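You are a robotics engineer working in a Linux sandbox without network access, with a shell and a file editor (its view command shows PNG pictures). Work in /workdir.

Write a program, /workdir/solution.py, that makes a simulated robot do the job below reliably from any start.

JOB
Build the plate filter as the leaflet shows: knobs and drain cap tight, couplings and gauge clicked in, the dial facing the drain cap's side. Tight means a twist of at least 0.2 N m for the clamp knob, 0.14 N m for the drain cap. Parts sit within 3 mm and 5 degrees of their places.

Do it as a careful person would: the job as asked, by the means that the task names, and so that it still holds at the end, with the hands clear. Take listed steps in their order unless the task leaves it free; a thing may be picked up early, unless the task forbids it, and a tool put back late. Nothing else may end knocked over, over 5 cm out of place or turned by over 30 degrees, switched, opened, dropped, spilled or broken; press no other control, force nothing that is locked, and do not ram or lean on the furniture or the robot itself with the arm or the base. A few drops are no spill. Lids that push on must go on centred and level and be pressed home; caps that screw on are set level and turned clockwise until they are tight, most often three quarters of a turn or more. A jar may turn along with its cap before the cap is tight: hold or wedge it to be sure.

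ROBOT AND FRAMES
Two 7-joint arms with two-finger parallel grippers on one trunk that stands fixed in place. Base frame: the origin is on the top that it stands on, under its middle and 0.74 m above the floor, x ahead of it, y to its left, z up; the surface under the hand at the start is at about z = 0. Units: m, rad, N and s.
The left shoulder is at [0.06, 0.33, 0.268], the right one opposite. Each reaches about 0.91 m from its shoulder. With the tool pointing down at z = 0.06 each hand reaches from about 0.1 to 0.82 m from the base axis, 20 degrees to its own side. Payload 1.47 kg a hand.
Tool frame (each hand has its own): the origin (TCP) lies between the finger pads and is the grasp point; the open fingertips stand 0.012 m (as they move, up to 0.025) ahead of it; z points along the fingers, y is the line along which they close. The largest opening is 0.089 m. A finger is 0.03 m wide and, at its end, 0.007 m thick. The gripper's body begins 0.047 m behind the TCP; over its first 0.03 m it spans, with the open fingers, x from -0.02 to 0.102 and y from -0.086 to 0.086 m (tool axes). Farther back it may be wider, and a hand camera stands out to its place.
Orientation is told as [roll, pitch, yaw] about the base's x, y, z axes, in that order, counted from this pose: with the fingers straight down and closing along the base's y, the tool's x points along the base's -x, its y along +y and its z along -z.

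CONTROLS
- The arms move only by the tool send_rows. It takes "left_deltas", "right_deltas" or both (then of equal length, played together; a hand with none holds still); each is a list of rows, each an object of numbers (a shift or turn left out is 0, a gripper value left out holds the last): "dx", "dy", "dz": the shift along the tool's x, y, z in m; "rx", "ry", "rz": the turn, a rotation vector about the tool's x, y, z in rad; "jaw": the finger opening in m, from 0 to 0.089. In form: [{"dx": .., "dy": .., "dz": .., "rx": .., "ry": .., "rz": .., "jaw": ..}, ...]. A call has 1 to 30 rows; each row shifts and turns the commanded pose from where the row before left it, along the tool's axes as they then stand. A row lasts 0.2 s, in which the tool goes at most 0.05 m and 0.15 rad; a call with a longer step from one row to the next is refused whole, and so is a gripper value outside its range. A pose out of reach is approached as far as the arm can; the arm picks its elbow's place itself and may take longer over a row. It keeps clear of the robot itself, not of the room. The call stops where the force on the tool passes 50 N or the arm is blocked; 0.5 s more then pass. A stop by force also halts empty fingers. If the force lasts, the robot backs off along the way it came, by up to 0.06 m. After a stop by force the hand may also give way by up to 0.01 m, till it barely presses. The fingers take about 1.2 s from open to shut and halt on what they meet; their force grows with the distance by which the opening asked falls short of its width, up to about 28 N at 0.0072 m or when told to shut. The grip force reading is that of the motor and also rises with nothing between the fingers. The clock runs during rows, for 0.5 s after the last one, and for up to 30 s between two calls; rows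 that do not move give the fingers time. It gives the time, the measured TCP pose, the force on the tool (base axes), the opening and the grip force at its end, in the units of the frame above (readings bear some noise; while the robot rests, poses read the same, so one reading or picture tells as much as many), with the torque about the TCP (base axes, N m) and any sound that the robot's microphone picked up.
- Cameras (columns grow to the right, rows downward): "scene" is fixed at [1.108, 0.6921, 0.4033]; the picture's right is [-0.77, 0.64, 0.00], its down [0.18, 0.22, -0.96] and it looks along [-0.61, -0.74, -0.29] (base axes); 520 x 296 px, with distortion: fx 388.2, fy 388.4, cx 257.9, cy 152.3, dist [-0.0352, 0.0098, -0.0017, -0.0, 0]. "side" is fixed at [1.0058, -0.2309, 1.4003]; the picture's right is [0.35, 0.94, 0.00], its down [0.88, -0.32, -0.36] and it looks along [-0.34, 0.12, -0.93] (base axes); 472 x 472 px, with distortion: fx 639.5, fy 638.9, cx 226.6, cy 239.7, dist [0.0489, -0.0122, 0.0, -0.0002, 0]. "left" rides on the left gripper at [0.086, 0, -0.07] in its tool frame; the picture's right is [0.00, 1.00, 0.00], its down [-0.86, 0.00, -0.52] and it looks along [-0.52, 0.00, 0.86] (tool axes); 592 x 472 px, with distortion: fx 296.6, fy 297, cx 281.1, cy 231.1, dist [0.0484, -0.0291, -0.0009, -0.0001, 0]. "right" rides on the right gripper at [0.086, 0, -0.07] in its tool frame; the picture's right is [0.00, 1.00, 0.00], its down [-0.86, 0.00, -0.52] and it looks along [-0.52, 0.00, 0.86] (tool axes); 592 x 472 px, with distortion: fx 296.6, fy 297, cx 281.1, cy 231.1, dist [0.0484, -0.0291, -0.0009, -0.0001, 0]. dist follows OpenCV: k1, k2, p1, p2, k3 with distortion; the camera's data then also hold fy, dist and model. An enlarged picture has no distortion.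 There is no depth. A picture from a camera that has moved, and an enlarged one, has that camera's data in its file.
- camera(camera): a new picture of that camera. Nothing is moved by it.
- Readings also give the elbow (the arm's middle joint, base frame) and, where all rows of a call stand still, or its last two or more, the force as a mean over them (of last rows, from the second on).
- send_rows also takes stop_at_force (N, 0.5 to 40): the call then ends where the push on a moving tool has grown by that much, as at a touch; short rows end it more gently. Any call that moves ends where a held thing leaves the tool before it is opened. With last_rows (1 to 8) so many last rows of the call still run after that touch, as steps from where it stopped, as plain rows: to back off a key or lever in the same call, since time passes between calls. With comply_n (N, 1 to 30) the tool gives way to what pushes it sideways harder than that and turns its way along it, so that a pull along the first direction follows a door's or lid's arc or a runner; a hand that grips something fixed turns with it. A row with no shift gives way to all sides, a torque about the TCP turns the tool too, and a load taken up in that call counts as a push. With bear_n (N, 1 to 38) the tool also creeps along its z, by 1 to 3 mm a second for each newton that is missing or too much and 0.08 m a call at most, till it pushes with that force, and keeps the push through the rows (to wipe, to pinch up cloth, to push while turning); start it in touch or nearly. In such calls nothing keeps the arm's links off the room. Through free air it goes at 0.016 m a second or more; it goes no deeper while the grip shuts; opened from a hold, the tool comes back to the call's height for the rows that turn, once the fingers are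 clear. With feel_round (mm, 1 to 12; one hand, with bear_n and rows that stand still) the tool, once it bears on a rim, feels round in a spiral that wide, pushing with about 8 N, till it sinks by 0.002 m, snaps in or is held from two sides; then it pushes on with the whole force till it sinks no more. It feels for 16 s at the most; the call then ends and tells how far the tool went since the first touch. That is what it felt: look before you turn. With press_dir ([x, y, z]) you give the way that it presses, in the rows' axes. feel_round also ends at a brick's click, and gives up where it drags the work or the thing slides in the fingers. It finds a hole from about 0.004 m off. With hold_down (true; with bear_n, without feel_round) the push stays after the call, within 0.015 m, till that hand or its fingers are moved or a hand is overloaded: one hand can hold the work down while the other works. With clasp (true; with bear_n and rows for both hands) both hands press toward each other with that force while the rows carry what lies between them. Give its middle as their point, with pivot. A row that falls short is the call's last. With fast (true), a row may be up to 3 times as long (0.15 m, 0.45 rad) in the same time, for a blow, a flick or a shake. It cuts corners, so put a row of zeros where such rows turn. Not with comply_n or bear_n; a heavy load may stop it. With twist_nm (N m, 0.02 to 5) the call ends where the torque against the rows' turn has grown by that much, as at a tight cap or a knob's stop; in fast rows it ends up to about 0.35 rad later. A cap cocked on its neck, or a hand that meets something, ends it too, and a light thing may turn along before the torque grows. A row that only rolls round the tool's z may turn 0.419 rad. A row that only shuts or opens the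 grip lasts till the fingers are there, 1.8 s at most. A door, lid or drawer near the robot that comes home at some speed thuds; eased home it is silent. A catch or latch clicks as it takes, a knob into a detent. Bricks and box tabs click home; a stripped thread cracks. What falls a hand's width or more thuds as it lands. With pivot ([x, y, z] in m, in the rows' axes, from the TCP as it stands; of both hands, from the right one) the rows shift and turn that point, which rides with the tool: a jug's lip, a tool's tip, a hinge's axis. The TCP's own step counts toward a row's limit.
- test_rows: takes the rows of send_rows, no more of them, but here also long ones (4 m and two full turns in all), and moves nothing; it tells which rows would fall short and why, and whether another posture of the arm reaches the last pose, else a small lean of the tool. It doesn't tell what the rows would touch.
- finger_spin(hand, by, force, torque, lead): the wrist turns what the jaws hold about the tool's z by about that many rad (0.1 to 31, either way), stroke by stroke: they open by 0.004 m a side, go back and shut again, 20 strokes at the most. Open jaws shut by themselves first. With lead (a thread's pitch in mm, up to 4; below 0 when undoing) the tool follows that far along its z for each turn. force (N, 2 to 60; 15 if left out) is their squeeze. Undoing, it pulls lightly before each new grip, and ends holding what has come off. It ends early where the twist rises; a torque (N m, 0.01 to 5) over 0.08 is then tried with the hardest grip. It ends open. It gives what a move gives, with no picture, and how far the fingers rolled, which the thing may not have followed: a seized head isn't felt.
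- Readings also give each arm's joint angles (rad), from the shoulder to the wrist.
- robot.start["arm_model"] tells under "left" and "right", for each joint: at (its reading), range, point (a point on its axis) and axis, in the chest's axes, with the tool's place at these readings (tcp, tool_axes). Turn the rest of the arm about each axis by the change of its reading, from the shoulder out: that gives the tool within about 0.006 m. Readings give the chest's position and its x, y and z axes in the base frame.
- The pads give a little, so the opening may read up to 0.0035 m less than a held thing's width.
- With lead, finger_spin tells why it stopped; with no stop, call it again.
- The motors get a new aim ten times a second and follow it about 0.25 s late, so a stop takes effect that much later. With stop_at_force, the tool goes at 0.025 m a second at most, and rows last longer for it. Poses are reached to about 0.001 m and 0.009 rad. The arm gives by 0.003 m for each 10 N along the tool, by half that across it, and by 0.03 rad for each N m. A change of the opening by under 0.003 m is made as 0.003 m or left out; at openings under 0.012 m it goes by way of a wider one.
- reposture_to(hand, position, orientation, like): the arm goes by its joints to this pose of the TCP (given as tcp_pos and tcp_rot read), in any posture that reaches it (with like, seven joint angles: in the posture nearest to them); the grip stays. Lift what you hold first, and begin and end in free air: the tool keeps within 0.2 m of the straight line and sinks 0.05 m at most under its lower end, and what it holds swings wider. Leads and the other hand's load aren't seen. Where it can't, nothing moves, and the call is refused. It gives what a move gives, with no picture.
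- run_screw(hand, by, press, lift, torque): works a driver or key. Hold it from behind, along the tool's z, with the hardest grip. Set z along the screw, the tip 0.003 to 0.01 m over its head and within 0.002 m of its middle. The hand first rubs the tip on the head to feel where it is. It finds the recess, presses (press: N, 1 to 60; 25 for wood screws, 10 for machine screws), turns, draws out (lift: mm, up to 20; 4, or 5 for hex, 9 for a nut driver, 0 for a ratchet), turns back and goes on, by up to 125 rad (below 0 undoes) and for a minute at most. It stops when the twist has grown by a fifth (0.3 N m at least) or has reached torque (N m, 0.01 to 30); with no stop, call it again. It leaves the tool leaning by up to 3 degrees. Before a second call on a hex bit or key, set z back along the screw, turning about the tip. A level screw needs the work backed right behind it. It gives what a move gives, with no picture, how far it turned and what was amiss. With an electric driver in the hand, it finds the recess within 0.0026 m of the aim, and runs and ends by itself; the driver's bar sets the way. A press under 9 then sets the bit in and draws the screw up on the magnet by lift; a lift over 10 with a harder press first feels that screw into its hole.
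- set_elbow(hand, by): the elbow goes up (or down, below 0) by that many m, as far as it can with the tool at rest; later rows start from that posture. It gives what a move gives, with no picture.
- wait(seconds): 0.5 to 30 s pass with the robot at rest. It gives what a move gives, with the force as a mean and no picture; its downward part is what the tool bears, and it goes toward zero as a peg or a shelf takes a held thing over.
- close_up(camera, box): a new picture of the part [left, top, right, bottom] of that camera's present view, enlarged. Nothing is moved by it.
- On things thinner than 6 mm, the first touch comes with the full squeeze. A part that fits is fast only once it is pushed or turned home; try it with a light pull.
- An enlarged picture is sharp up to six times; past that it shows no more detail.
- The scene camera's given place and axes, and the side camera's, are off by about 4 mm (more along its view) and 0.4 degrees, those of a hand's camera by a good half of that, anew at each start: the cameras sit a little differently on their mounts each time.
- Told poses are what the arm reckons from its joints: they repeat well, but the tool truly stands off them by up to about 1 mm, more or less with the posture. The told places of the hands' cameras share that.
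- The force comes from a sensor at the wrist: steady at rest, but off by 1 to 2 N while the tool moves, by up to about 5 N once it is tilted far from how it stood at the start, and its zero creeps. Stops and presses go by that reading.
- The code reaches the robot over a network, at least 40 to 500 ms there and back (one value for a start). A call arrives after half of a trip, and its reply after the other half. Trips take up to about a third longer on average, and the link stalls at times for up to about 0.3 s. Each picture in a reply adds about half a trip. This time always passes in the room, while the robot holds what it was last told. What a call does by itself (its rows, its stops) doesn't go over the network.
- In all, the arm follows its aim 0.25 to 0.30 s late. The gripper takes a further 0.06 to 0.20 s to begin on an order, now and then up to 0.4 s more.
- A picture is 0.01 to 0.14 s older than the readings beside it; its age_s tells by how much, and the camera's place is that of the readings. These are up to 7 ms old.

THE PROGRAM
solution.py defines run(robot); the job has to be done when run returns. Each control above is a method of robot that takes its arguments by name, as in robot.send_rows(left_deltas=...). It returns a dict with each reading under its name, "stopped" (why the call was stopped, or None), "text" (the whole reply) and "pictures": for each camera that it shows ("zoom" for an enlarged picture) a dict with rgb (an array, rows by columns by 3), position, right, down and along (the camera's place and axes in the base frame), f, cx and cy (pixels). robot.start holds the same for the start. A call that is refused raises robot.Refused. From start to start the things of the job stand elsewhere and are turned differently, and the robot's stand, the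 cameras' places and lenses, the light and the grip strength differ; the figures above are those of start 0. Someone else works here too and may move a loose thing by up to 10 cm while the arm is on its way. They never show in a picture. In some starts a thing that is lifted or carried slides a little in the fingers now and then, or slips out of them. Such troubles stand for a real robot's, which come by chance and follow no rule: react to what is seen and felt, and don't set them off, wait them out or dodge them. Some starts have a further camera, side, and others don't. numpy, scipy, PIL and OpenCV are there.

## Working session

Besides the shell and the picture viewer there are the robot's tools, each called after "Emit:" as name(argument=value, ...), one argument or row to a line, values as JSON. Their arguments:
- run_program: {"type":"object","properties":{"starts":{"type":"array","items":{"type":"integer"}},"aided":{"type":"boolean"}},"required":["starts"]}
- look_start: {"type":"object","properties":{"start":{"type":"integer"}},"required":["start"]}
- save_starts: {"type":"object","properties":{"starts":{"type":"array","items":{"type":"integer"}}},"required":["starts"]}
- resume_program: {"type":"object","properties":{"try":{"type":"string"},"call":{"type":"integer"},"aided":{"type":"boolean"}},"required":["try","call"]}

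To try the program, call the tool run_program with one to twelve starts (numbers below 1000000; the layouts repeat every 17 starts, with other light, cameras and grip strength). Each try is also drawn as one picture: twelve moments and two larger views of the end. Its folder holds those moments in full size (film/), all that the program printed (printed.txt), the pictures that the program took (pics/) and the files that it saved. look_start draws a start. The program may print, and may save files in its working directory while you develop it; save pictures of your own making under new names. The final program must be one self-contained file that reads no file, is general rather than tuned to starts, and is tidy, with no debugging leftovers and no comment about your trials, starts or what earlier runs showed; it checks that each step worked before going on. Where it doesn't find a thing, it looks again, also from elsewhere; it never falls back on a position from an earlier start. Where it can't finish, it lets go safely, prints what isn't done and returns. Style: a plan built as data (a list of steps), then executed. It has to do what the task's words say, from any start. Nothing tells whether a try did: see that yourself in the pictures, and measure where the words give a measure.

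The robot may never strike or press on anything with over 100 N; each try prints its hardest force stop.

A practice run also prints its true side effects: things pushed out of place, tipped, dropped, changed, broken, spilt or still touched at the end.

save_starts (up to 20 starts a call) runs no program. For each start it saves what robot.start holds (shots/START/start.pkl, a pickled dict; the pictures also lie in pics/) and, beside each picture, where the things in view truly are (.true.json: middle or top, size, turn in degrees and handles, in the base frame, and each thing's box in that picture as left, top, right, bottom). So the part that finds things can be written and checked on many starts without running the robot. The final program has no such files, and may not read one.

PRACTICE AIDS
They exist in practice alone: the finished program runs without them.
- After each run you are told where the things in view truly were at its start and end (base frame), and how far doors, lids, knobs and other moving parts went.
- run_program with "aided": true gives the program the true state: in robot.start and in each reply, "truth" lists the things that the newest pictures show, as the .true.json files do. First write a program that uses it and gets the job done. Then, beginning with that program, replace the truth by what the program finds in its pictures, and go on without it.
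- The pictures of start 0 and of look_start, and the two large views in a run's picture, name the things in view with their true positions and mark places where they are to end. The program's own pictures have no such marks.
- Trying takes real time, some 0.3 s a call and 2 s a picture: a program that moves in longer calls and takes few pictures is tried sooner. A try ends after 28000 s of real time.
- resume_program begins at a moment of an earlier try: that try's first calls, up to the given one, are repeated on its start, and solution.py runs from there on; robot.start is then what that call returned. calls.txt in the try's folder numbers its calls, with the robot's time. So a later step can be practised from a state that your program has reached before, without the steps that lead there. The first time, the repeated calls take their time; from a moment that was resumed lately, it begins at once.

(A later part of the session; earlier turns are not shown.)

```bash
cd /workdir; cat src/c_fit.py src/d_search.py
```

```text
# ---------------------------------------------------------------- fitting shapes to pictures

def fingertip(opening):
    """How far the fingertips stand ahead of the TCP at this opening."""
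    return float(np.sqrt(0.0547 ** 2 - (opening / 2 - 0.0095) ** 2)) - 0.0294


def finger_boxes(opening):
    """The fingers and their links as (middle, half size) in the tool frame."""
    tip, w = fingertip(opening), opening / 2
    spans = [((-0.015, w, tip - 0.04), (0.015, w + 0.007, tip)),
             ((-0.009, w, tip - 0.04), (0.009, w + 0.013, tip - 0.007)),
             ((-0.014, w, -0.05), (0.014, w + 0.02, tip - 0.035)),
             ((-0.007, w, -0.08), (0.007, w + 0.046, tip - 0.05))]
    return [((np.add(lo, hi) / 2) * (1, side, 1), np.subtract(hi, lo) / 2) for lo, hi in spans for side in (-1, 1)]


class View:
    """An undistorted picture of a hand camera, with the hand's pose and opening when it was taken."""

    def __init__(self, picture, mount_error, tool, opening, gains=1.0):
        self.rgb = np.asarray(picture["rgb"])
        self.f, self.centre = picture["f"], np.array([picture["cx"], picture["cy"]])
        axes = np.column_stack([picture["right"], picture["down"], picture["along"]])
        self.told = frame(Rotation.from_matrix(axes).as_matrix(), picture["position"])
        self.camera = self.told @ mount_error
        self.tool, self.opening = tool, opening
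        self.tones = cv2.GaussianBlur(np.sqrt(self.rgb.astype(np.float32) + 4), (0, 0), 0.9)
        self.in_the_way, self.gains, self.labels, self.maps = [], gains, None, None

    @property
    def eye(self):
        return self.camera[:3, 3]

    def project(self, points):
        q = apply(inverse(self.camera), points)
        depth = np.maximum(q[..., 2], 1e-3)
        return self.f * q[..., :2] / depth[..., None] + self.centre, depth

    def on_level(self, pixels, height):
        """Where the rays of these pixels meet a level plane."""
        q = (np.asarray(pixels, float) - self.centre) / self.f
        rays = np.concatenate([q, np.ones_like(q[..., :1])], axis=-1) @ self.camera[:3, :3].T
        return self.eye + rays * ((height - self.eye[2]) / np.minimum(rays[..., 2:], -1e-3))

    def shows(self, points):
        """Which points lie in the picture, hidden neither by a finger nor by a known thing."""
        pixels, _ = self.project(points)
        seen = np.all((pixels > 3) & (pixels < np.array(self.rgb.shape[1::-1]) - 4), axis=1)
        to_tool = inverse(self.tool)
        eye = apply(to_tool, self.eye)
        rays = apply(to_tool, points) - eye + 1e-9
        for middle, half in finger_boxes(self.opening + 2 * MM):
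            half = half + (MM, 0, MM)
            a, b = (middle - half - eye) / rays, (middle + half - eye) / rays
            near, far = np.minimum(a, b).max(axis=1), np.maximum(a, b).min(axis=1)
            seen &= ~((near < far) & (near < 1))
        for shape, pose in self.in_the_way:
            q, e = apply(inverse(pose), points), apply(inverse(pose), self.eye)
            way = unit(e - q)
            nearest = np.maximum(np.sum((shape.middle - q) * way, axis=1), 0)
            close = seen & (np.linalg.norm(q + way * nearest[:, None] - shape.middle, axis=1) < shape.reach)
            steps = np.maximum(nearest[close, None] + np.arange(-shape.reach, shape.reach, 4 * MM), 2.5 * MM)
            seen[close] = np.all(shape.distance(q[close, None] + way[close, None] * steps[..., None]) > 0.3 * MM, axis=1)
        return seen

    def sample(self, image, pixels):
        pixels = pixels.astype(np.float32)
        return cv2.remap(image, pixels[..., 0], pixels[..., 1], cv2.INTER_LINEAR, borderMode=cv2.BORDER_REPLICATE)


class EdgeMatch:
    """A shape's visible edge points in one view, each with the picture's edges found across it."""

    PEAKS = 5

    def __init__(self, shape, pose, view, reach):
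        self.view = view
        eye = apply(inverse(pose), view.eye)
        points, tangents = shape.edges_from(eye)
        keep = view.shows(apply(pose, points))
        keep[keep] = ~shape.hides(points[keep], eye)
        self.points = points[keep]
        self.count = len(self.points)
        if not self.count:
            return
        pixels, depth = view.project(apply(pose, self.points))
        along = unit(view.project(apply(pose, self.points + 1e-4 * tangents[keep]))[0] - pixels)
        self.normals = along[:, ::-1] * (1, -1)
        self.pixel_size = depth / view.f
        half = int(np.clip(reach / np.median(self.pixel_size), 5, 70))
        across = pixels[:, None] + np.arange(-half, half + 1)[None, :, None] * self.normals[:, None]
        profile = sum(view.sample(view.tones, across + k * along[:, None]) for k in (-2, -1, 0, 1, 2)) / 5
        slope = np.linalg.norm(profile[:, 2:] - profile[:, :-2], axis=2) / 2
        a, b, c = slope[:, :-2], slope[:, 1:-1], slope[:, 2:]
        peaks = np.where((b >= a) & (b > c), b, 0)
        best = np.argsort(-peaks, axis=1)[:, :self.PEAKS]
        a, b, c, peaks = (np.take_along_axis(m, best, 1) for m in (a, b, c, peaks))
        offsets = best + 2 - half + np.clip((a - c) / np.minimum(2 * (a - 2 * b + c), -1e-6), -0.5, 0.5)
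        self.found = np.sum(pixels * self.normals, axis=1)[:, None] + offsets
        self.strength = peaks ** 2 / (peaks ** 2 + 0.25 ** 2) * (0.6 + 0.4 * peaks / (peaks.max(1, keepdims=True) + 1e-6))

    def pull(self, pose, scale):
        """Per point: how far off the picture's edge is (m), how sure that is, and the way it is measured."""
        world = apply(pose, self.points)
        pixels, _ = self.view.project(world)
        gaps = (self.found - np.sum(pixels * self.normals, axis=1)[:, None]) * self.pixel_size[:, None]
        scale = np.maximum(scale, 0.8 * self.pixel_size)[:, None]
        votes = self.strength * np.exp(-0.5 * (gaps / scale) ** 2)
        total = votes.sum(axis=1)
        slant = -np.sum(self.normals * (pixels - self.view.centre), axis=1) / self.view.f
        way = np.column_stack([self.normals, slant]) @ self.view.camera[:3, :3].T
        return np.sum(votes * gaps, axis=1) / (total + 1e-9), total / (total + 0.2), votes.max(axis=1), world, way


COARSE = (3 * MM, 1.6 * MM, 0.8 * MM, 0.4 * MM, 0.25 * MM)
FINE = COARSE[1:]


def fit(shape, pose, views, slack, scales=COARSE, axes=np.eye(3), calibrate=False):
    """Move a shape's pose till its edges lie on those of the pictures. Gives the pose and a score, 0 to 1.

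    slack holds how far the first guess may be off: three shifts and three turns along the axes given.
    With calibrate, the views' common camera mounting is corrected as well.
    """
    slack = np.concatenate([slack, [4 * MM] * 3, [0.008] * 3] if calibrate else [slack])
    basis = np.kron(np.eye(len(slack) // 3), axes)
    prior, gone, score = basis @ np.diag(slack ** -2.0) @ basis.T, np.zeros(len(slack)), 0.0
    for scale in scales:
        matches = [m for m in (EdgeMatch(shape, pose, v, 3 * scale) for v in views) if m.count]
        if sum(m.count for m in matches) < 15:
            return pose, 0.0
        for _ in range(5):
            middle = apply(pose, shape.middle)
            normal, push, support = prior, -prior @ gone, []
            for m in matches:
                gap, weight, vote, world, way = m.pull(pose, scale)
                J = [way, np.cross(world - middle, way)]
                if calibrate:
                    camera = m.view.camera[:3, :3]
                    J += [-way @ camera, -np.cross(world - m.view.eye, way) @ camera]
                J = np.hstack(J)
                weight = weight / (2.5 * scale) ** 2
                normal = normal + J.T @ (J * weight[:, None])
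                push = push + J.T @ (gap * weight)
                support.append(vote)
            step = np.linalg.solve(normal, push)
            gone += step
            R = turn(step[3:6])
            pose = frame(R, middle + step[:3] - R @ middle) @ pose
            if calibrate:
                for view in views:
                    view.camera = view.camera @ frame(turn(step[9:]), step[6:9])
            score = float(np.concatenate(support).mean())
    return pose, score


# ---------------------------------------------------------------- searching pictures

MAT_COLOUR = np.array([113.0, 145.0, 125.0])
PALETTE = (     # name, log(red / green), log(blue / green), green; with the mat brought to its own colour
    ("green", -0.25, -0.15, 145), ("green", -0.38, -0.2, 100), ("green", -0.32, -0.18, 55), ("green", -0.2, -0.12, 185),
    ("orange", 0.46, -0.68, 138), ("orange", 0.62, -1.0, 90), ("brown", 0.25, -0.35, 131),
    ("yellow", 0.12, -0.8, 190), ("yellow", 0.17, -1.2, 110), ("yellow", 0.1, -0.9, 70),
    ("red", 0.75, -0.05, 80), ("red", 1.2, 0.0, 40), ("blue", -0.4, 0.45, 110), ("blue", -0.7, 0.8, 55),
    ("white", 0, -0.04, 225), ("steel", 0, 0, 135), ("grey", 0, 0.02, 82), ("black", -0.03, 0, 40),
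)
COLOUR_NAMES = np.array([entry[0] for entry in PALETTE])


def colour_features(rgb):
    log = np.log(np.asarray(rgb, np.float32) + 2)
    return np.stack([log[..., 0] - log[..., 1], log[..., 2] - log[..., 1], 0.3 * log[..., 1]], axis=-1)


def balanced(view):
    """The picture with its camera's colour cast taken out, and its own exposure if the mat shows in it."""
    rgb = cv2.GaussianBlur(view.rgb.astype(np.float32), (0, 0), 1.0) * view.gains
    sample = rgb[::4, ::4].reshape(-1, 3)
    mat = np.linalg.norm((colour_features(sample) - colour_features(MAT_COLOUR))[:, :2], axis=1) < 0.07
    return rgb * (MAT_COLOUR[1] / np.percentile(sample[mat, 1], 60) if mat.mean() > 0.04 else 1)


def shade_mask(view):
    """Small spots that are much darker than a dark ground, as round a black thing on the bench top."""
    grey = cv2.GaussianBlur(view.rgb.mean(axis=2).astype(np.float32), (0, 0), 1.5)
    size = int(0.012 * view.f / view.eye[2]) | 1
    ground = cv2.morphologyEx(grey, cv2.MORPH_CLOSE, np.ones((size, size)))
    spots = ((grey < 0.72 * ground) & (colour_mask(view, DARK) > 0)).astype(np.uint8)
    return cv2.morphologyEx(spots, cv2.MORPH_CLOSE, np.ones((size, size)))


def colour_mask(view, names):
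    if names == ("shade",):
        return shade_mask(view)
    if view.labels is None:
        centres = np.array([(r, b, 0.3 * np.log(g + 2)) for _, r, b, g in PALETTE], np.float32)
        view.labels = np.argmax(colour_features(balanced(view)) @ centres.T - 0.5 * np.sum(centres ** 2, axis=1), axis=-1)
    return np.isin(COLOUR_NAMES, names)[view.labels].astype(np.uint8)


def mat_gains(views, base):
    """Channel gains that bring the mat, as one camera sees it, to its own colour."""
    grid = np.array(list(itertools.product(range(MAT[0] + 9, MAT[1], 12), range(MAT[2] + 9, MAT[3], 12), [0])))
    points = apply(base, grid * MM)
    colours = np.vstack([v.sample(v.rgb, v.project(points)[0][None])[0][v.shows(points)] for v in views]).astype(float)
    green = colours[:, 1] > 0.54 * (colours[:, 0] + colours[:, 2])
    return (MAT_COLOUR / np.median(colours[green] if green.sum() > 50 else colours, axis=0)).astype(np.float32)


def patches(view, names, areas, height):
    """Where the patches of these colours lie, if their area (mm^2) suits."""
    mask = cv2.morphologyEx(colour_mask(view, names), cv2.MORPH_CLOSE, np.ones((3, 3)))
    _, _, stats, centres = cv2.connectedComponentsWithStats(mask)
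    places = view.on_level(centres[1:], height)
    rays = places - view.eye
    depth = rays @ view.camera[:3, 2]
    area = stats[1:, cv2.CC_STAT_AREA] * (depth / view.f / MM) ** 2 * depth / np.abs(rays[:, 2])
    return places[(area > areas[0]) & (area < areas[1]) & view.shows(places)]


def edge_maps(view):
    """For eight directions: how clearly an edge runs across that direction near each pixel."""
    if view.maps is None:
        gx, gy = (cv2.Sobel(view.tones, cv2.CV_32F, *d, scale=1 / 8) for d in ((1, 0), (0, 1)))
        energy = [np.sum((gx * np.cos(a) + gy * np.sin(a)) ** 2, axis=2, dtype=np.float32) for a in np.arange(8) * np.pi / 8]
        spread = max(0.8, 0.8 * MM * view.f / (view.eye[2] - 0.02))
        maps = [np.maximum(energy[k] - 3 * energy[k - 4], 0) for k in range(8)]
        view.maps = np.array([cv2.GaussianBlur(m / (m + 0.25 ** 2), (0, 0), spread) for m in maps])
    return view.maps


def sweep(shape, pose, views, shifts):
    """Score a shape at many shifts of a pose. Gives the best score and its pose."""
    total, count = np.zeros(len(shifts)), 0
    middle = apply(pose, shape.middle)
    for view in views:
        eye = apply(inverse(pose), view.eye)
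        points, tangents = (a[::2] for a in shape.edges_from(eye))
        keep = ~shape.hides(points, eye)
        pixels = view.project(apply(pose, points[keep]))[0]
        along = view.project(apply(pose, points[keep] + 1e-4 * tangents[keep]))[0] - pixels
        direction = np.round(np.arctan2(-along[:, 0], along[:, 1]) / (np.pi / 8)).astype(int) % 8
        moves = view.project(middle + shifts)[0] - view.project(middle)[0]
        maps = edge_maps(view)
        u, v = (np.clip(np.rint(pixels[:, k] + moves[:, k, None]).astype(np.int32), 0, maps.shape[2 - k] - 1) for k in (0, 1))
        total += maps[direction, v, u].sum(axis=1)
        count += len(pixels)
    best = np.argmax(total)
    return total[best] / max(count, 1), shifted(pose, shifts[best])


def shift_grid(reach, heights, step=2 * MM):
    run = np.arange(-reach, reach + step / 2, step)
    return np.array(list(itertools.product(run, run, heights)))


def rests(kind):
    """The ways that a kind of part can lie on a level top, as rotations."""
    upright, lying, over = np.eye(3), turn(Y * np.pi / 2), turn(Y * np.pi)
    leaning = turn(Y * np.radians(76))
    ways = {"plate": [(upright, 24, np.pi)], "head": [(upright, 24, np.pi)], "pad": [(upright, 1, 0)],
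            "knob": [(upright, 4, np.pi / 3), (leaning @ turn(Z * np.pi / 6), 18, 2 * np.pi), (over, 4, np.pi / 3)],
            "cap": [(upright, 1, 0), (lying, 9, np.pi)],
            "coupling": [(lying, 24, 2 * np.pi)], "gauge": [(lying, 30, 2 * np.pi)]}[kind.family]
    return [turn(Z * yaw) @ R for R, count, whole in ways for yaw in spread(count, whole)]


def resting(kind, R, place, level):
    """The pose of a part that is turned by R and rests on a level, its coloured stretch over place."""
    _, foot, top = kind.painted
    pose = frame(R, place - R @ Z * (foot + top) / 2 * MM)
    return shifted(pose, Z * (level - apply(pose, kind.shape.skin)[:, 2].min()))


def colour_share(kind, pose, views, colours=None, stretch=None):
    """How much of a stretch of the part's axis has the colours in the pictures."""
    radius, foot, top = stretch or kind.painted
    ring = circle(radius)[::2]
    points = apply(pose, np.array([(x, y, h) for x, y in ring for h in (foot, top)]) * MM)
    shares = []
    for view in views:
        if view.shows(points).mean() > 0.6:
            area = np.zeros(view.rgb.shape[:2], np.uint8)
            cv2.fillConvexPoly(area, cv2.convexHull(np.rint(view.project(points)[0]).astype(np.int32)), 1)
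            shares.append(colour_mask(view, colours or kind.colours)[area > 0].mean())
    return float(np.mean(shares)) if shares else 0.0


def right_way_up(kind, pose, views):
    """The gauge's and the cap's outlines are the same both ways up: tell them by the face that shows."""
    if kind.family == "gauge":
        light = colour_share(kind, pose @ SIDEWAYS, views, LIGHT, (13, -1, 1)) > 0.5
        if light != (pose[2, 0] > 0):
            return spun(pose, np.pi)
    return pose


LOOSE = np.array([5 * MM] * 3 + [0.15, 0.15, 0.2])


def measure(kind, guess, views, scales=COARSE, slack=LOOSE):
    """A Part fitted to the pictures from a guess at its pose, scored by its edges and its colour."""
    pose, score = fit(kind.shape, guess, views, slack, scales)
    return Part(kind, right_way_up(kind, pose, views), score * min(1.0, colour_share(kind, pose, views) / 0.6))


def levelled(pose):
    """A pose that is upright but for the error of measuring, made quite upright."""
    return frame(swing(pose[:3, 2], Z) @ pose[:3, :3], pose[:3, 3]) if angle_between(pose[:3, 2], Z) < 0.035 else pose


def recognise(kind, place, views, level, reach):
    """The best fit of a kind of part about a place, as a Part."""
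    views = [v for v in views if v.shows(place + 0.012 * np.array([X, Y, -X, -Y])).sum() >= 3]
    views = sorted(views, key=lambda v: np.linalg.norm(v.project(place)[0] - np.array(v.rgb.shape[1::-1]) / 2))[:3]
    if not views:
        return Part(kind, frame(p=place))
    shifts = shift_grid(reach, np.array([-8, -2, 3, 8]) * MM if len(views) > 1 else [0])
    guesses = sorted((sweep(kind.shape, resting(kind, R, place, level), views, shifts) for R in rests(kind)), key=lambda g: -g[0])
    return max((measure(kind, guess, views, COARSE[1:4]) for _, guess in guesses[:4]), key=lambda part: part.score)


def overlap(a, b):
    """Whether two parts would take up the same room."""
    return any(p.kind.shape.distance(apply(inverse(p.pose), q.middle)) < 5 * MM for p, q in ((a, b), (b, a)))


def find_parts(views, kinds, base, leaflet, known=(), least=0.42):
    """Search the pictures for loose parts of these kinds, best first, leaving out what is known."""
    level, found = base[2, 3], []
    for kind in kinds:
        places = [p for names in kind.cues for v in views for p in patches(v, names, kind.blob, level + 0.012)]
        tried = []
        for place in places:
            x, y, _ = apply(inverse(base), place) / MM
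            off_bench = not (MAT[0] - 150 < x < MAT[1] + 55 and MAT[2] - 70 < y < MAT[3] + 80)
            behind = leaflet is not None and np.all(np.abs(apply(inverse(leaflet), place)[:2] + (0.2, 0)) < (0.2, 0.215))
            on_port = kind.family == "coupling" and np.hypot(x - PORT_X, abs(y) - PORT_SPAN) < 16
            if off_bench or behind or on_port or any(flat_distance(place, p) < 0.008 for p in tried):
                continue
            if any(p.score > 0.6 and p.kind.shape.distance(apply(inverse(p.pose), place)) < 2 * MM
                   for p in (*known, *found) if kind.family != "head" or p.kind.family != "plate" or p in known):
                continue
            tried.append(place)
            on_base = BASE.distance(np.array([x, y, 10]) * MM) < 0
            part = recognise(kind, place, views, level + on_base * BASE_TOP * MM, 0.02 if kind.family in ("head", "knob") else 0.012)
            if part.score > least and BASE.distance(apply(inverse(base), part.middle)) > 2 * MM:
                found.append(part)
    chosen = []
    for part in sorted(found, key=lambda p: -p.score):
        if not any(overlap(part, other) for other in (*known, *chosen)):
            chosen.append(part)
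    return chosen


def find_base(views):
    """The base's pose and its score, from a red and a blue patch that lie as far apart as its ports."""
    best = (None, 0.0)
    height = (MAT_THICKNESS + PORT_TOP - 5) * MM
    for view in views:
        for red, blue in itertools.product(*(patches(view, (name,), (80, 1100), height) for name in ("red", "blue"))):
            if abs(np.linalg.norm(blue - red) - 2 * PORT_SPAN * MM) < 0.012:
                R = axes_from(Z, blue - red)
                guess = frame(R, (red + blue) / 2 - R @ (PORT_X, 0, PORT_TOP - 5) * MM)
                trial = fit(BASE, guess, [view], np.array([5 * MM, 5 * MM, 2 * MM, 0.003, 0.003, 0.05]), COARSE[:3])
                best = max(best, trial, key=lambda t: t[1])
    return best


def find_leaflet(views, base):
    """The place of the leaflet's lower edge: light within the board's border, dark outside it. None if unseen."""
    along, up = np.linspace(-200, 200, 17), np.array([15, 40, 70, 100])
    within = [(0, y, 7) for y in along] + [(0, side * 204, h) for side in (-1, 1) for h in up]
    within = apply(LEAFLET_LEAN, np.array(within) * MM)
    around = np.array([(7, y, 0) for y in along] + [(x, side * 217, 0) for side in (-1, 1) for x in (0, -8, -16, -24)]) * MM
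    points, signs = np.vstack([within, around]), np.repeat([1.0, -1.0], len(within))
    shifts = np.array(list(itertools.product(np.arange(-330, -125, 4), np.arange(-200, 201, 8), [-MAT_THICKNESS]))) * MM
    light = [cv2.morphologyEx(colour_mask(v, LIGHT), cv2.MORPH_CLOSE, np.ones((7, 7))) for v in views]
    best = (None, 0.45)
    for yaw in np.radians(np.arange(-24, 25, 1.5)):
        world = apply(base, (points @ turn(Z * yaw).T)[None] + shifts[:, None])
        votes, looks = np.zeros(world.shape[:2]), np.zeros(world.shape[:2])
        for view, mask in zip(views, light):
            u, v = np.rint(view.project(world)[0]).astype(int).transpose(2, 0, 1)
            seen = (u >= 0) & (u < mask.shape[1]) & (v >= 0) & (v < mask.shape[0])
            votes[seen] += mask[v[seen], u[seen]] - 0.5
            looks += seen
        score = np.mean(2 * signs * votes / np.maximum(looks, 1), axis=1)
        if score.max() > best[1]:
            best = (base @ frame(turn(Z * yaw), shifts[np.argmax(score)]), score.max())
    return best[0]
```

```bash
cd /workdir; cat src/e_arm.py src/f_clutter.py
```

```text
# ---------------------------------------------------------------- an arm with its hand and camera

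DOWN = np.diag([-1.0, 1.0, -1.0])
OPEN = 0.089
CAMERA = np.array([0.086, 0.0, -0.07])
SIGHT = unit(np.array([-0.34, 0.0, 0.94]))      # a line of sight that passes between and above the fingers
WRIST, WRIST_OFFSET = np.array([0.0, 0.0, -0.247]), 0.076
ROLL_LIMIT = 2.75
ROW_NAMES = ("dx", "dy", "dz", "rx", "ry", "rz")


class Trouble(Exception):
    """Something did not go as planned."""


class Hopeless(Trouble):
    """Trying again would not help."""


class Slipped(Trouble):
    """A part has left the fingers."""


def tool_axes(yaw, lean=(0, 0, 0)):
    """The tool pointing down with its camera toward a heading, then leant by a rotation vector."""
    return turn(lean) @ turn(Z * (yaw + np.pi)) @ DOWN


def yaw_and_lean(R):
    upright = swing(R[:, 2], -Z)
    x = upright @ R[:, 0]
    return np.arctan2(x[1], x[0]), -rotvec_of(upright)


def looking_at(point, R, distance):
    """The tool's pose that has a point in the clear part of its camera's view."""
    return frame(R, point - R @ (CAMERA + SIGHT * distance))


def apart(a, b):
    """The distance and the angle between two poses."""
    step = inverse(a) @ b
    return np.linalg.norm(step[:3, 3]), np.linalg.norm(rotvec_of(step[:3, :3]))


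def row_between(a, b):
    step = inverse(a) @ b
    return dict(zip(ROW_NAMES, map(float, (*step[:3, 3], *rotvec_of(step[:3, :3])))))


class Arm:
    def __init__(self, robot, side):
        self.robot, self.side = robot, side
        self.sign = 1 if side == "left" else -1
        model = robot.start["arm_model"][side]
        self.shoulder = np.array(robot.start["chest position"]) + model["point"][0]
        self.swing_sign, self.roll_sign = np.sign([model["axis"][0][2], np.dot(model["axis"][6], model["tool_axes"][2])])
        self.mount_error, self.gains, self.lens = np.eye(4), 1.0, robot.start["pictures"][side]
        self.parking = frame(tool_axes(-self.sign * 0.6), (0.33, self.sign * 0.47, 0.37))
        self.load = None        # the Part in the fingers, with its pose in the tool's frame
        self.jaw, self.shunned = OPEN, []
        self.read(robot.start)
        self.aim = self.pose

    def read(self, reply):
        def reading(name):
            return np.array(reply[f"{self.side}_{name}"], float)
        self.pose = frame(Rotation.from_euler("xyz", reading("tcp_rot")).as_matrix() @ DOWN, reading("tcp_pos"))
        self.force, self.twist, self.opening = reading("ft_force"), reading("ft_torque")[2], float(reading("width"))
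        self.joints, self.reply = reading("joint angles"), reply
        self.roll = self.roll_sign * self.joints[6]
        x, y, _ = self.forearm(self.pose)[1] @ self.pose[:3, :3]
        self.roll_bias = self.roll + np.arctan2(y, x)

    def send(self, rows, **options):
        """Play rows. Gives False if the call ended early."""
        self.read(self.robot.send_rows(**{f"{self.side}_deltas": rows}, **options))
        self.aim, self.jaw = self.pose, rows[-1].get("jaw", self.jaw)
        if self.load and ("left the tool" in (self.reply["stopped"] or "") or self.opening < self.jaw + MM):
            raise Slipped(f"the {self.load.kind.name} slipped out of the fingers")
        return not self.reply["stopped"]

    def forearm(self, pose):
        """Roughly where the forearm ends at a pose of the tool, and the way it points."""
        wrist, along = apply(pose, WRIST), pose[:3, 2]
        way = wrist - self.shoulder
        for _ in range(2):
            end = wrist - WRIST_OFFSET * unit(way - along * (way @ along))
            span = end - self.shoulder
            bend = np.sqrt(max(0.33 ** 2 - span @ span / 4, 0.002))
            way = unit(0.55 * span - bend * unit(np.cross(span, np.cross(Z + 0.2 * self.sign * Y, span))))
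        return end, way

    def roll_at(self, pose, way=None):
        """The angle of the last joint at a pose; close to the present one, its reading is the guide."""
        x, y, _ = (self.forearm(pose)[1] if way is None else way) @ pose[:3, :3]
        close = np.linalg.norm(pose[:3, 3] - self.pose[:3, 3]) < 0.17 and pose[:3, 2] @ self.pose[:3, 2] > 0.85
        return wrapped(close * self.roll_bias - np.arctan2(y, x))

    def strain(self, pose):
        """How awkward a pose is for this arm: about 1 near a limit, infinite beyond it."""
        lean = np.arccos(np.clip(-pose[2, 2], -1, 1))
        if lean > 1.36:
            return np.inf
        end, way = self.forearm(pose)
        stretch, roll, straight = np.linalg.norm(end - self.shoulder), abs(self.roll_at(pose, way)), way @ pose[:3, 2]
        if not 0.2 < stretch < 0.638 or roll > 2.9 or straight > 0.97:
            return np.inf
        excess = np.maximum([(stretch - 0.56) / 0.07, (roll - 2.1) / 0.6, (straight - 0.8) / 0.13], 0)
        failures = sum(np.all(np.less(apart(pose, other), (0.03, 0.2))) for other in self.shunned)
        return float(excess @ excess + 0.3 * lean ** 2 + 0.2 * stretch + failures)

    def between(self, a, b, shift, angle):
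        """Poses from a to b in steps of at most this size; the hand turns the way round that its wrist allows."""
        (yaw_a, lean_a), (yaw_b, lean_b) = yaw_and_lean(a[:3, :3]), yaw_and_lean(b[:3, :3])
        spin, way = yaw_b - yaw_a, b[:3, 3] - a[:3, 3]
        near = np.linalg.norm(way[:2]) < 0.1 and apart(a, b)[1] < 0.3
        wanted = 0.0 if near else self.roll_at(a) - self.roll_at(b)
        spin += 2 * np.pi * np.round((wanted - spin) / (2 * np.pi))
        turned = np.hypot(spin, 1.4 * np.linalg.norm(lean_b - lean_a))
        count = int(np.ceil(max(np.linalg.norm(way) / shift, turned / angle, 1e-3)))
        return [frame(tool_axes(yaw_a + t * spin, lean_a + t * (lean_b - lean_a)), a[:3, 3] + t * way)
                for t in np.arange(1, count + 1) / count]

    def path(self, stops, shift, angle, pause=0):
        """The poses of a way through these stops, resting at each corner for so many rows."""
        poses = [self.aim]
        for stop in stops:
            if max(apart(poses[-1], stop)) > 1e-5:
                poses += [poses[-1]] * pause * (len(poses) > 1) + self.between(poses[-1], stop, shift, angle)
        return poses

    def can_follow(self, stops):
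        """Whether the robot says that it reaches all along these stops."""
        paths = (self.path(stops, 1.0, angle) for angle in (0.4, 0.6, 0.9, 1.4, 2.5))
        poses = next(path for path in paths if len(path) <= 31)
        rows = [row_between(a, b) for a, b in itertools.pairwise(poses)]
        try:
            return not rows or "fall short" not in self.robot.test_rows(**{f"{self.side}_deltas": rows})["text"]
        except self.robot.Refused:
            return False

    def move(self, *stops, jaw=None, shift=0.045, angle=0.135, pause=0, **options):
        """Go through these poses. Gives False if a force ended the move early."""
        poses = self.path(stops, shift, angle, pause)
        for first in range(0, len(poses) - 1, 30):
            leg = poses[first:first + 31]
            rows = [row_between(a, b) | ({} if jaw is None else {"jaw": float(jaw)}) for a, b in itertools.pairwise(leg)]
            if not self.send(rows, **options):
                return False
            distance, angle_off = apart(leg[-1], self.pose)
            if distance < 1.5 * MM and angle_off < 0.02:
                self.aim = leg[-1]
        return True

    def settle(self, pose):
        """Trim away what the arm misses a pose by."""
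        for _ in range(3):
            distance, angle = apart(pose, self.pose)
            if distance < 0.45 * MM and angle < 0.006:
                break
            self.aim = self.pose
            self.move(pose)

    def reposture(self, pose):
        """Go by the joints, into the posture with the elbow on top: rows let it drift to one side."""
        angles = Rotation.from_matrix(pose[:3, :3] @ DOWN).as_euler("xyz")
        swing_angle = self.swing_sign * np.arctan2(*(apply(pose, WRIST) - self.shoulder)[1::-1])
        like = [float(q) for q in (swing_angle, 0, 0, 1.9, 0, 1.3, self.roll_sign * self.roll_at(pose))]
        try:
            self.read(self.robot.reposture_to(hand=self.side, position=pose[:3, 3].tolist(), orientation=angles.tolist(), like=like))
        except self.robot.Refused as refusal:
            self.shunned.append(pose)
            raise Trouble(f"the {self.side} arm can't get there") from refusal
        self.aim = self.pose

    def set_jaw(self, opening):
        aim = self.aim
        self.send([{"jaw": float(np.clip(opening, 0, OPEN))}])
        self.aim = aim

    def height_over(self, pose):
        return self.pose[2, 3] - pose[2, 3]

    def picture(self, box):
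        zoom = self.robot.close_up(camera=self.side, box=[int(v) for v in box])["pictures"]["zoom"]
        return View(zoom, self.mount_error, self.pose, self.opening, self.gains)

    def look(self, point, radius):
        """An enlarged picture of a ball round a point."""
        lens, size = self.lens, np.array(self.lens["rgb"].shape[1::-1])
        x, y, z = apply(inverse(self.pose), point) - CAMERA
        depth = max(0.856 * z - 0.517 * x, 0.02)
        middle = lens["f"] * np.array([y, -0.856 * x - 0.517 * z]) / depth + (lens["cx"], lens["cy"])
        half = np.clip(lens["f"] * radius / depth, size[1] / 12, size[1] / 2) * size / size[1]
        middle = np.clip(middle, half, size - half)
        return self.picture([*(middle - half), *(middle + half)])

    def panorama(self):
        """Two enlarged pictures that together show all that lies above the fingers."""
        height, width = self.lens["rgb"].shape[:2]
        return [self.picture([left, 0, left + 0.575 * width, 0.575 * height]) for left in (0, 0.425 * width)]


# ---------------------------------------------------------------- keeping the hand clear

BODY = [(np.add(lo, hi) / 2 * MM, np.subtract(hi, lo) / 2 * MM) for lo, hi in (
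    ((-30, -53, -90), (30, 53, -45)), ((-43, -53, -165), (43, 53, -88)), ((-65, -21, -124), (-30, 21, -79)),
    ((68, -18, -108), (111, 18, -60)), ((52, -18, -125), (75, 18, -92)), ((30, -18, -165), (100, 18, -105)))]
CORNERS = np.array(list(itertools.product((-1, 1), repeat=3)))
TIP_EDGES = np.array(list(itertools.product(np.linspace(-1, 1, 9), (-1, 1), (0.5, 1))))


class Clutter:
    """Everything that a hand might meet, as shapes with their poses."""

    def __init__(self, things):
        self.things = [(shape, inverse(pose), apply(pose, shape.middle)) for shape, pose in things]
        self.cloud = np.vstack([apply(pose, shape.skin) for shape, pose in things])

    def distance(self, points, within=0.03):
        """How far each point is from the nearest thing, up to a limit."""
        d = np.full(len(points), within)
        for shape, to_shape, middle in self.things:
            close = np.linalg.norm(points - middle, axis=1) < shape.reach + within
            if close.any():
                d[close] = np.minimum(d[close], shape.distance(apply(to_shape, points[close])))
        return d

    def gaps(self, arm, tool, opening, load=None):
        """The least gap that the hand and wrist leave at a pose, and the gap to the things' edges alone."""
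        boxes = finger_boxes(opening) + BODY
        if load is not None:
            skin = apply(load.pose, load.kind.shape.skin)
            boxes.append(((skin.max(0) + skin.min(0)) / 2, (skin.max(0) - skin.min(0)) / 2))
        cloud = apply(inverse(tool), self.cloud)
        cloud = cloud[np.all(np.abs(cloud - (0.02, 0, -0.04)) < (0.115, 0.115, 0.15), axis=1)]
        to_edges = 0.03
        for middle, half in boxes if len(cloud) else ():
            out = np.abs(cloud - middle) - half
            to_edges = min(to_edges, (np.linalg.norm(np.maximum(out, 0), axis=1) + np.minimum(out.max(axis=1), 0)).min())
        probes = np.vstack([m + h * CORNERS for m, h in boxes] + [m + h * TIP_EDGES for m, h in boxes[:2]])
        end, way = arm.forearm(tool)
        balls = np.array([apply(tool, (0, 0, -0.19)), apply(tool, WRIST), end, end - 0.09 * way, end - 0.18 * way])
        to_wrist = (self.distance(balls, 0.12) - (0.055, 0.065, 0.08, 0.075, 0.07)).min()
        return min(to_edges, to_wrist, self.distance(apply(tool, probes)).min()), to_edges

    def in_sight(self, point, eye):
        ray = point + unit(eye - point) * np.arange(0.02, np.linalg.norm(eye - point), 0.005)[:, None]
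        return self.distance(ray).min() > 0.004


# ---------------------------------------------------------------- ways to hold a part

@dataclass(eq=False)
class Grip:
    tool: np.ndarray      # the tool's pose in the part's frame
    width: float
    cost: float


def grip(width, height, depth=0.0, lean=0.0, slide=0.0, camera=0.0, cost=0.0):
    """A grip (mm, degrees) with the fingertips reaching by depth past a height on the axis, the hand leant toward x."""
    R = tool_axes(np.radians(camera), Y * np.radians(lean))
    tips = Z * height + R[:, 2] * depth + R[:, 0] * slide
    return Grip(frame(R, tips * MM - R[:, 2] * fingertip(width * MM)), width * MM, cost)


def side_grips(width, height, leans, depths, slides, camera=180, cost=0.0):
    """Grips on a lying part; the earlier entries of each list are the better ones."""
    return [grip(width, height, depth, lean, slide, camera, cost + 0.15 * i + 0.35 * j + 0.15 * k)
            for i, lean in enumerate(leans) for j, depth in enumerate(depths) for k, slide in enumerate(slides)]


GRIPS = {       # with which a part can be put in its place
    "plate": [grip(56, h, camera=90, cost=c) for h, c in ((1.0, 0), (2.2, 0.6), (4, 2))],
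    "head": [grip(56, h, camera=90, cost=c) for h, c in ((2, 0), (4, 0.4), (7, 1.2), (9.5, 2.5))],
    "pad": [grip(46, h, cost=c) for h, c in ((1.4, 0), (2.6, 1.5), (3.8, 3))],
    "knob": [grip(27.5, 16), grip(27.5, 21, cost=1)],
    "cap": [grip(25.7, h, lean=lean, camera=camera, cost=0.1 * (h - 4) + 0.01 * lean)
            for lean, camera, h in ((0, 0, 4), (0, 0, 8), (15, 0, 6), (15, 180, 6), (25, 0, 8.5), (25, 180, 8.5))],
    "coupling": side_grips(20, 22, (60, 68, 52, 75), (2.5, 1.2), (0, -3, -6))
    + side_grips(20, 22, (45, 38), (2.5, 1.2), (6, 9), camera=0, cost=0.8),
    "gauge": side_grips(40, 54, (50, 60, 42, 70), (3, 1), (8, 4), camera=0)
    + side_grips(40, 54, (62, 69, 75), (3, 1), (-7, -3)),
}
SPARE_GRIPS = {     # with which it can only be laid down elsewhere, or another way up
    "knob": [g for camera in (0, 180) for g in side_grips(28.5, 24.5, (45, 60, 90, 120, 135), (8, 5), (0,), camera, 1)]
    + [grip(28.5, 28, lean=180, cost=1)],
    "cap": [g for camera in (0, 180) for g in side_grips(25.7, 9, (45, 60, 90, 135), (3,), (0,), camera, 1)],
    "coupling": [g for camera in (0, 180) for g in side_grips(20, 21, (90, 105, 120), (5, 2.5), (0, 6, -6), camera)],
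    "gauge": [g for camera in (0, 180) for g in side_grips(40, 54, (90, 105, 120), (5, 1.5), (0, 7, -7), camera)],
}
SPINS = {"plate": spread(2), "head": spread(2), "pad": spread(24), "knob": spread(6), "cap": spread(24),
         "coupling": spread(18), "gauge": spread(2)}
ROUND = ("pad", "cap", "coupling")
LEAST_GAP, WIDE, NARROW = 0.6 * MM, 15 * MM, 7 * MM


@dataclass(eq=False)
class Hold:
    """A grip of an arm on a part at some pose, the part spun about its axis as its symmetry allows."""
    arm: Arm
    grip: Grip
    spin: float
    tool: np.ndarray
    opening: float
    cost: float


def best_hold(clutter, arm, grip, pose, spins, slacks, bias=None):
    """The easiest clear way for an arm to have this grip on a part at a pose, or None."""
    tools = [spun(pose, spin) @ grip.tool for spin in spins]
    costs = [arm.strain(tool) + (bias(spin) if bias else 0) for spin, tool in zip(spins, tools)]
    best = None
    for k in np.argsort(costs):
        if costs[k] >= (best.cost - 0.05 if best else np.inf):
            break
        for tight, slack in enumerate(slacks):
            cost = costs[k] + 0.5 * tight
            for height, ample in ((0, 5 * MM), (0.015, 14 * MM), (0.04, 14 * MM)):
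                gap, room = clutter.gaps(arm, raised(tools[k], height), grip.width + slack)
                cost += max(1 - room / ample, 0) ** 2
                if gap < LEAST_GAP or best and cost >= best.cost:
                    break
            else:
                best = Hold(arm, grip, spins[k], tools[k], grip.width + slack, cost)
    return best


def tilt_of(pose):
    return angle_between(pose[:3, 2], Z)


def squared_up(kind, pose):
    """A round part's pose, spun so that its x points as far up as it can."""
    if kind.family not in ROUND:
        return pose
    up = Z @ pose[:3, :3] + 0.02 * X @ pose[:3, :3]
    return spun(pose, np.arctan2(up[1], up[0]))


def spins_of(kind, pose):
    return spread(12) if kind.family == "knob" and tilt_of(pose) > 0.8 else SPINS[kind.family]
```

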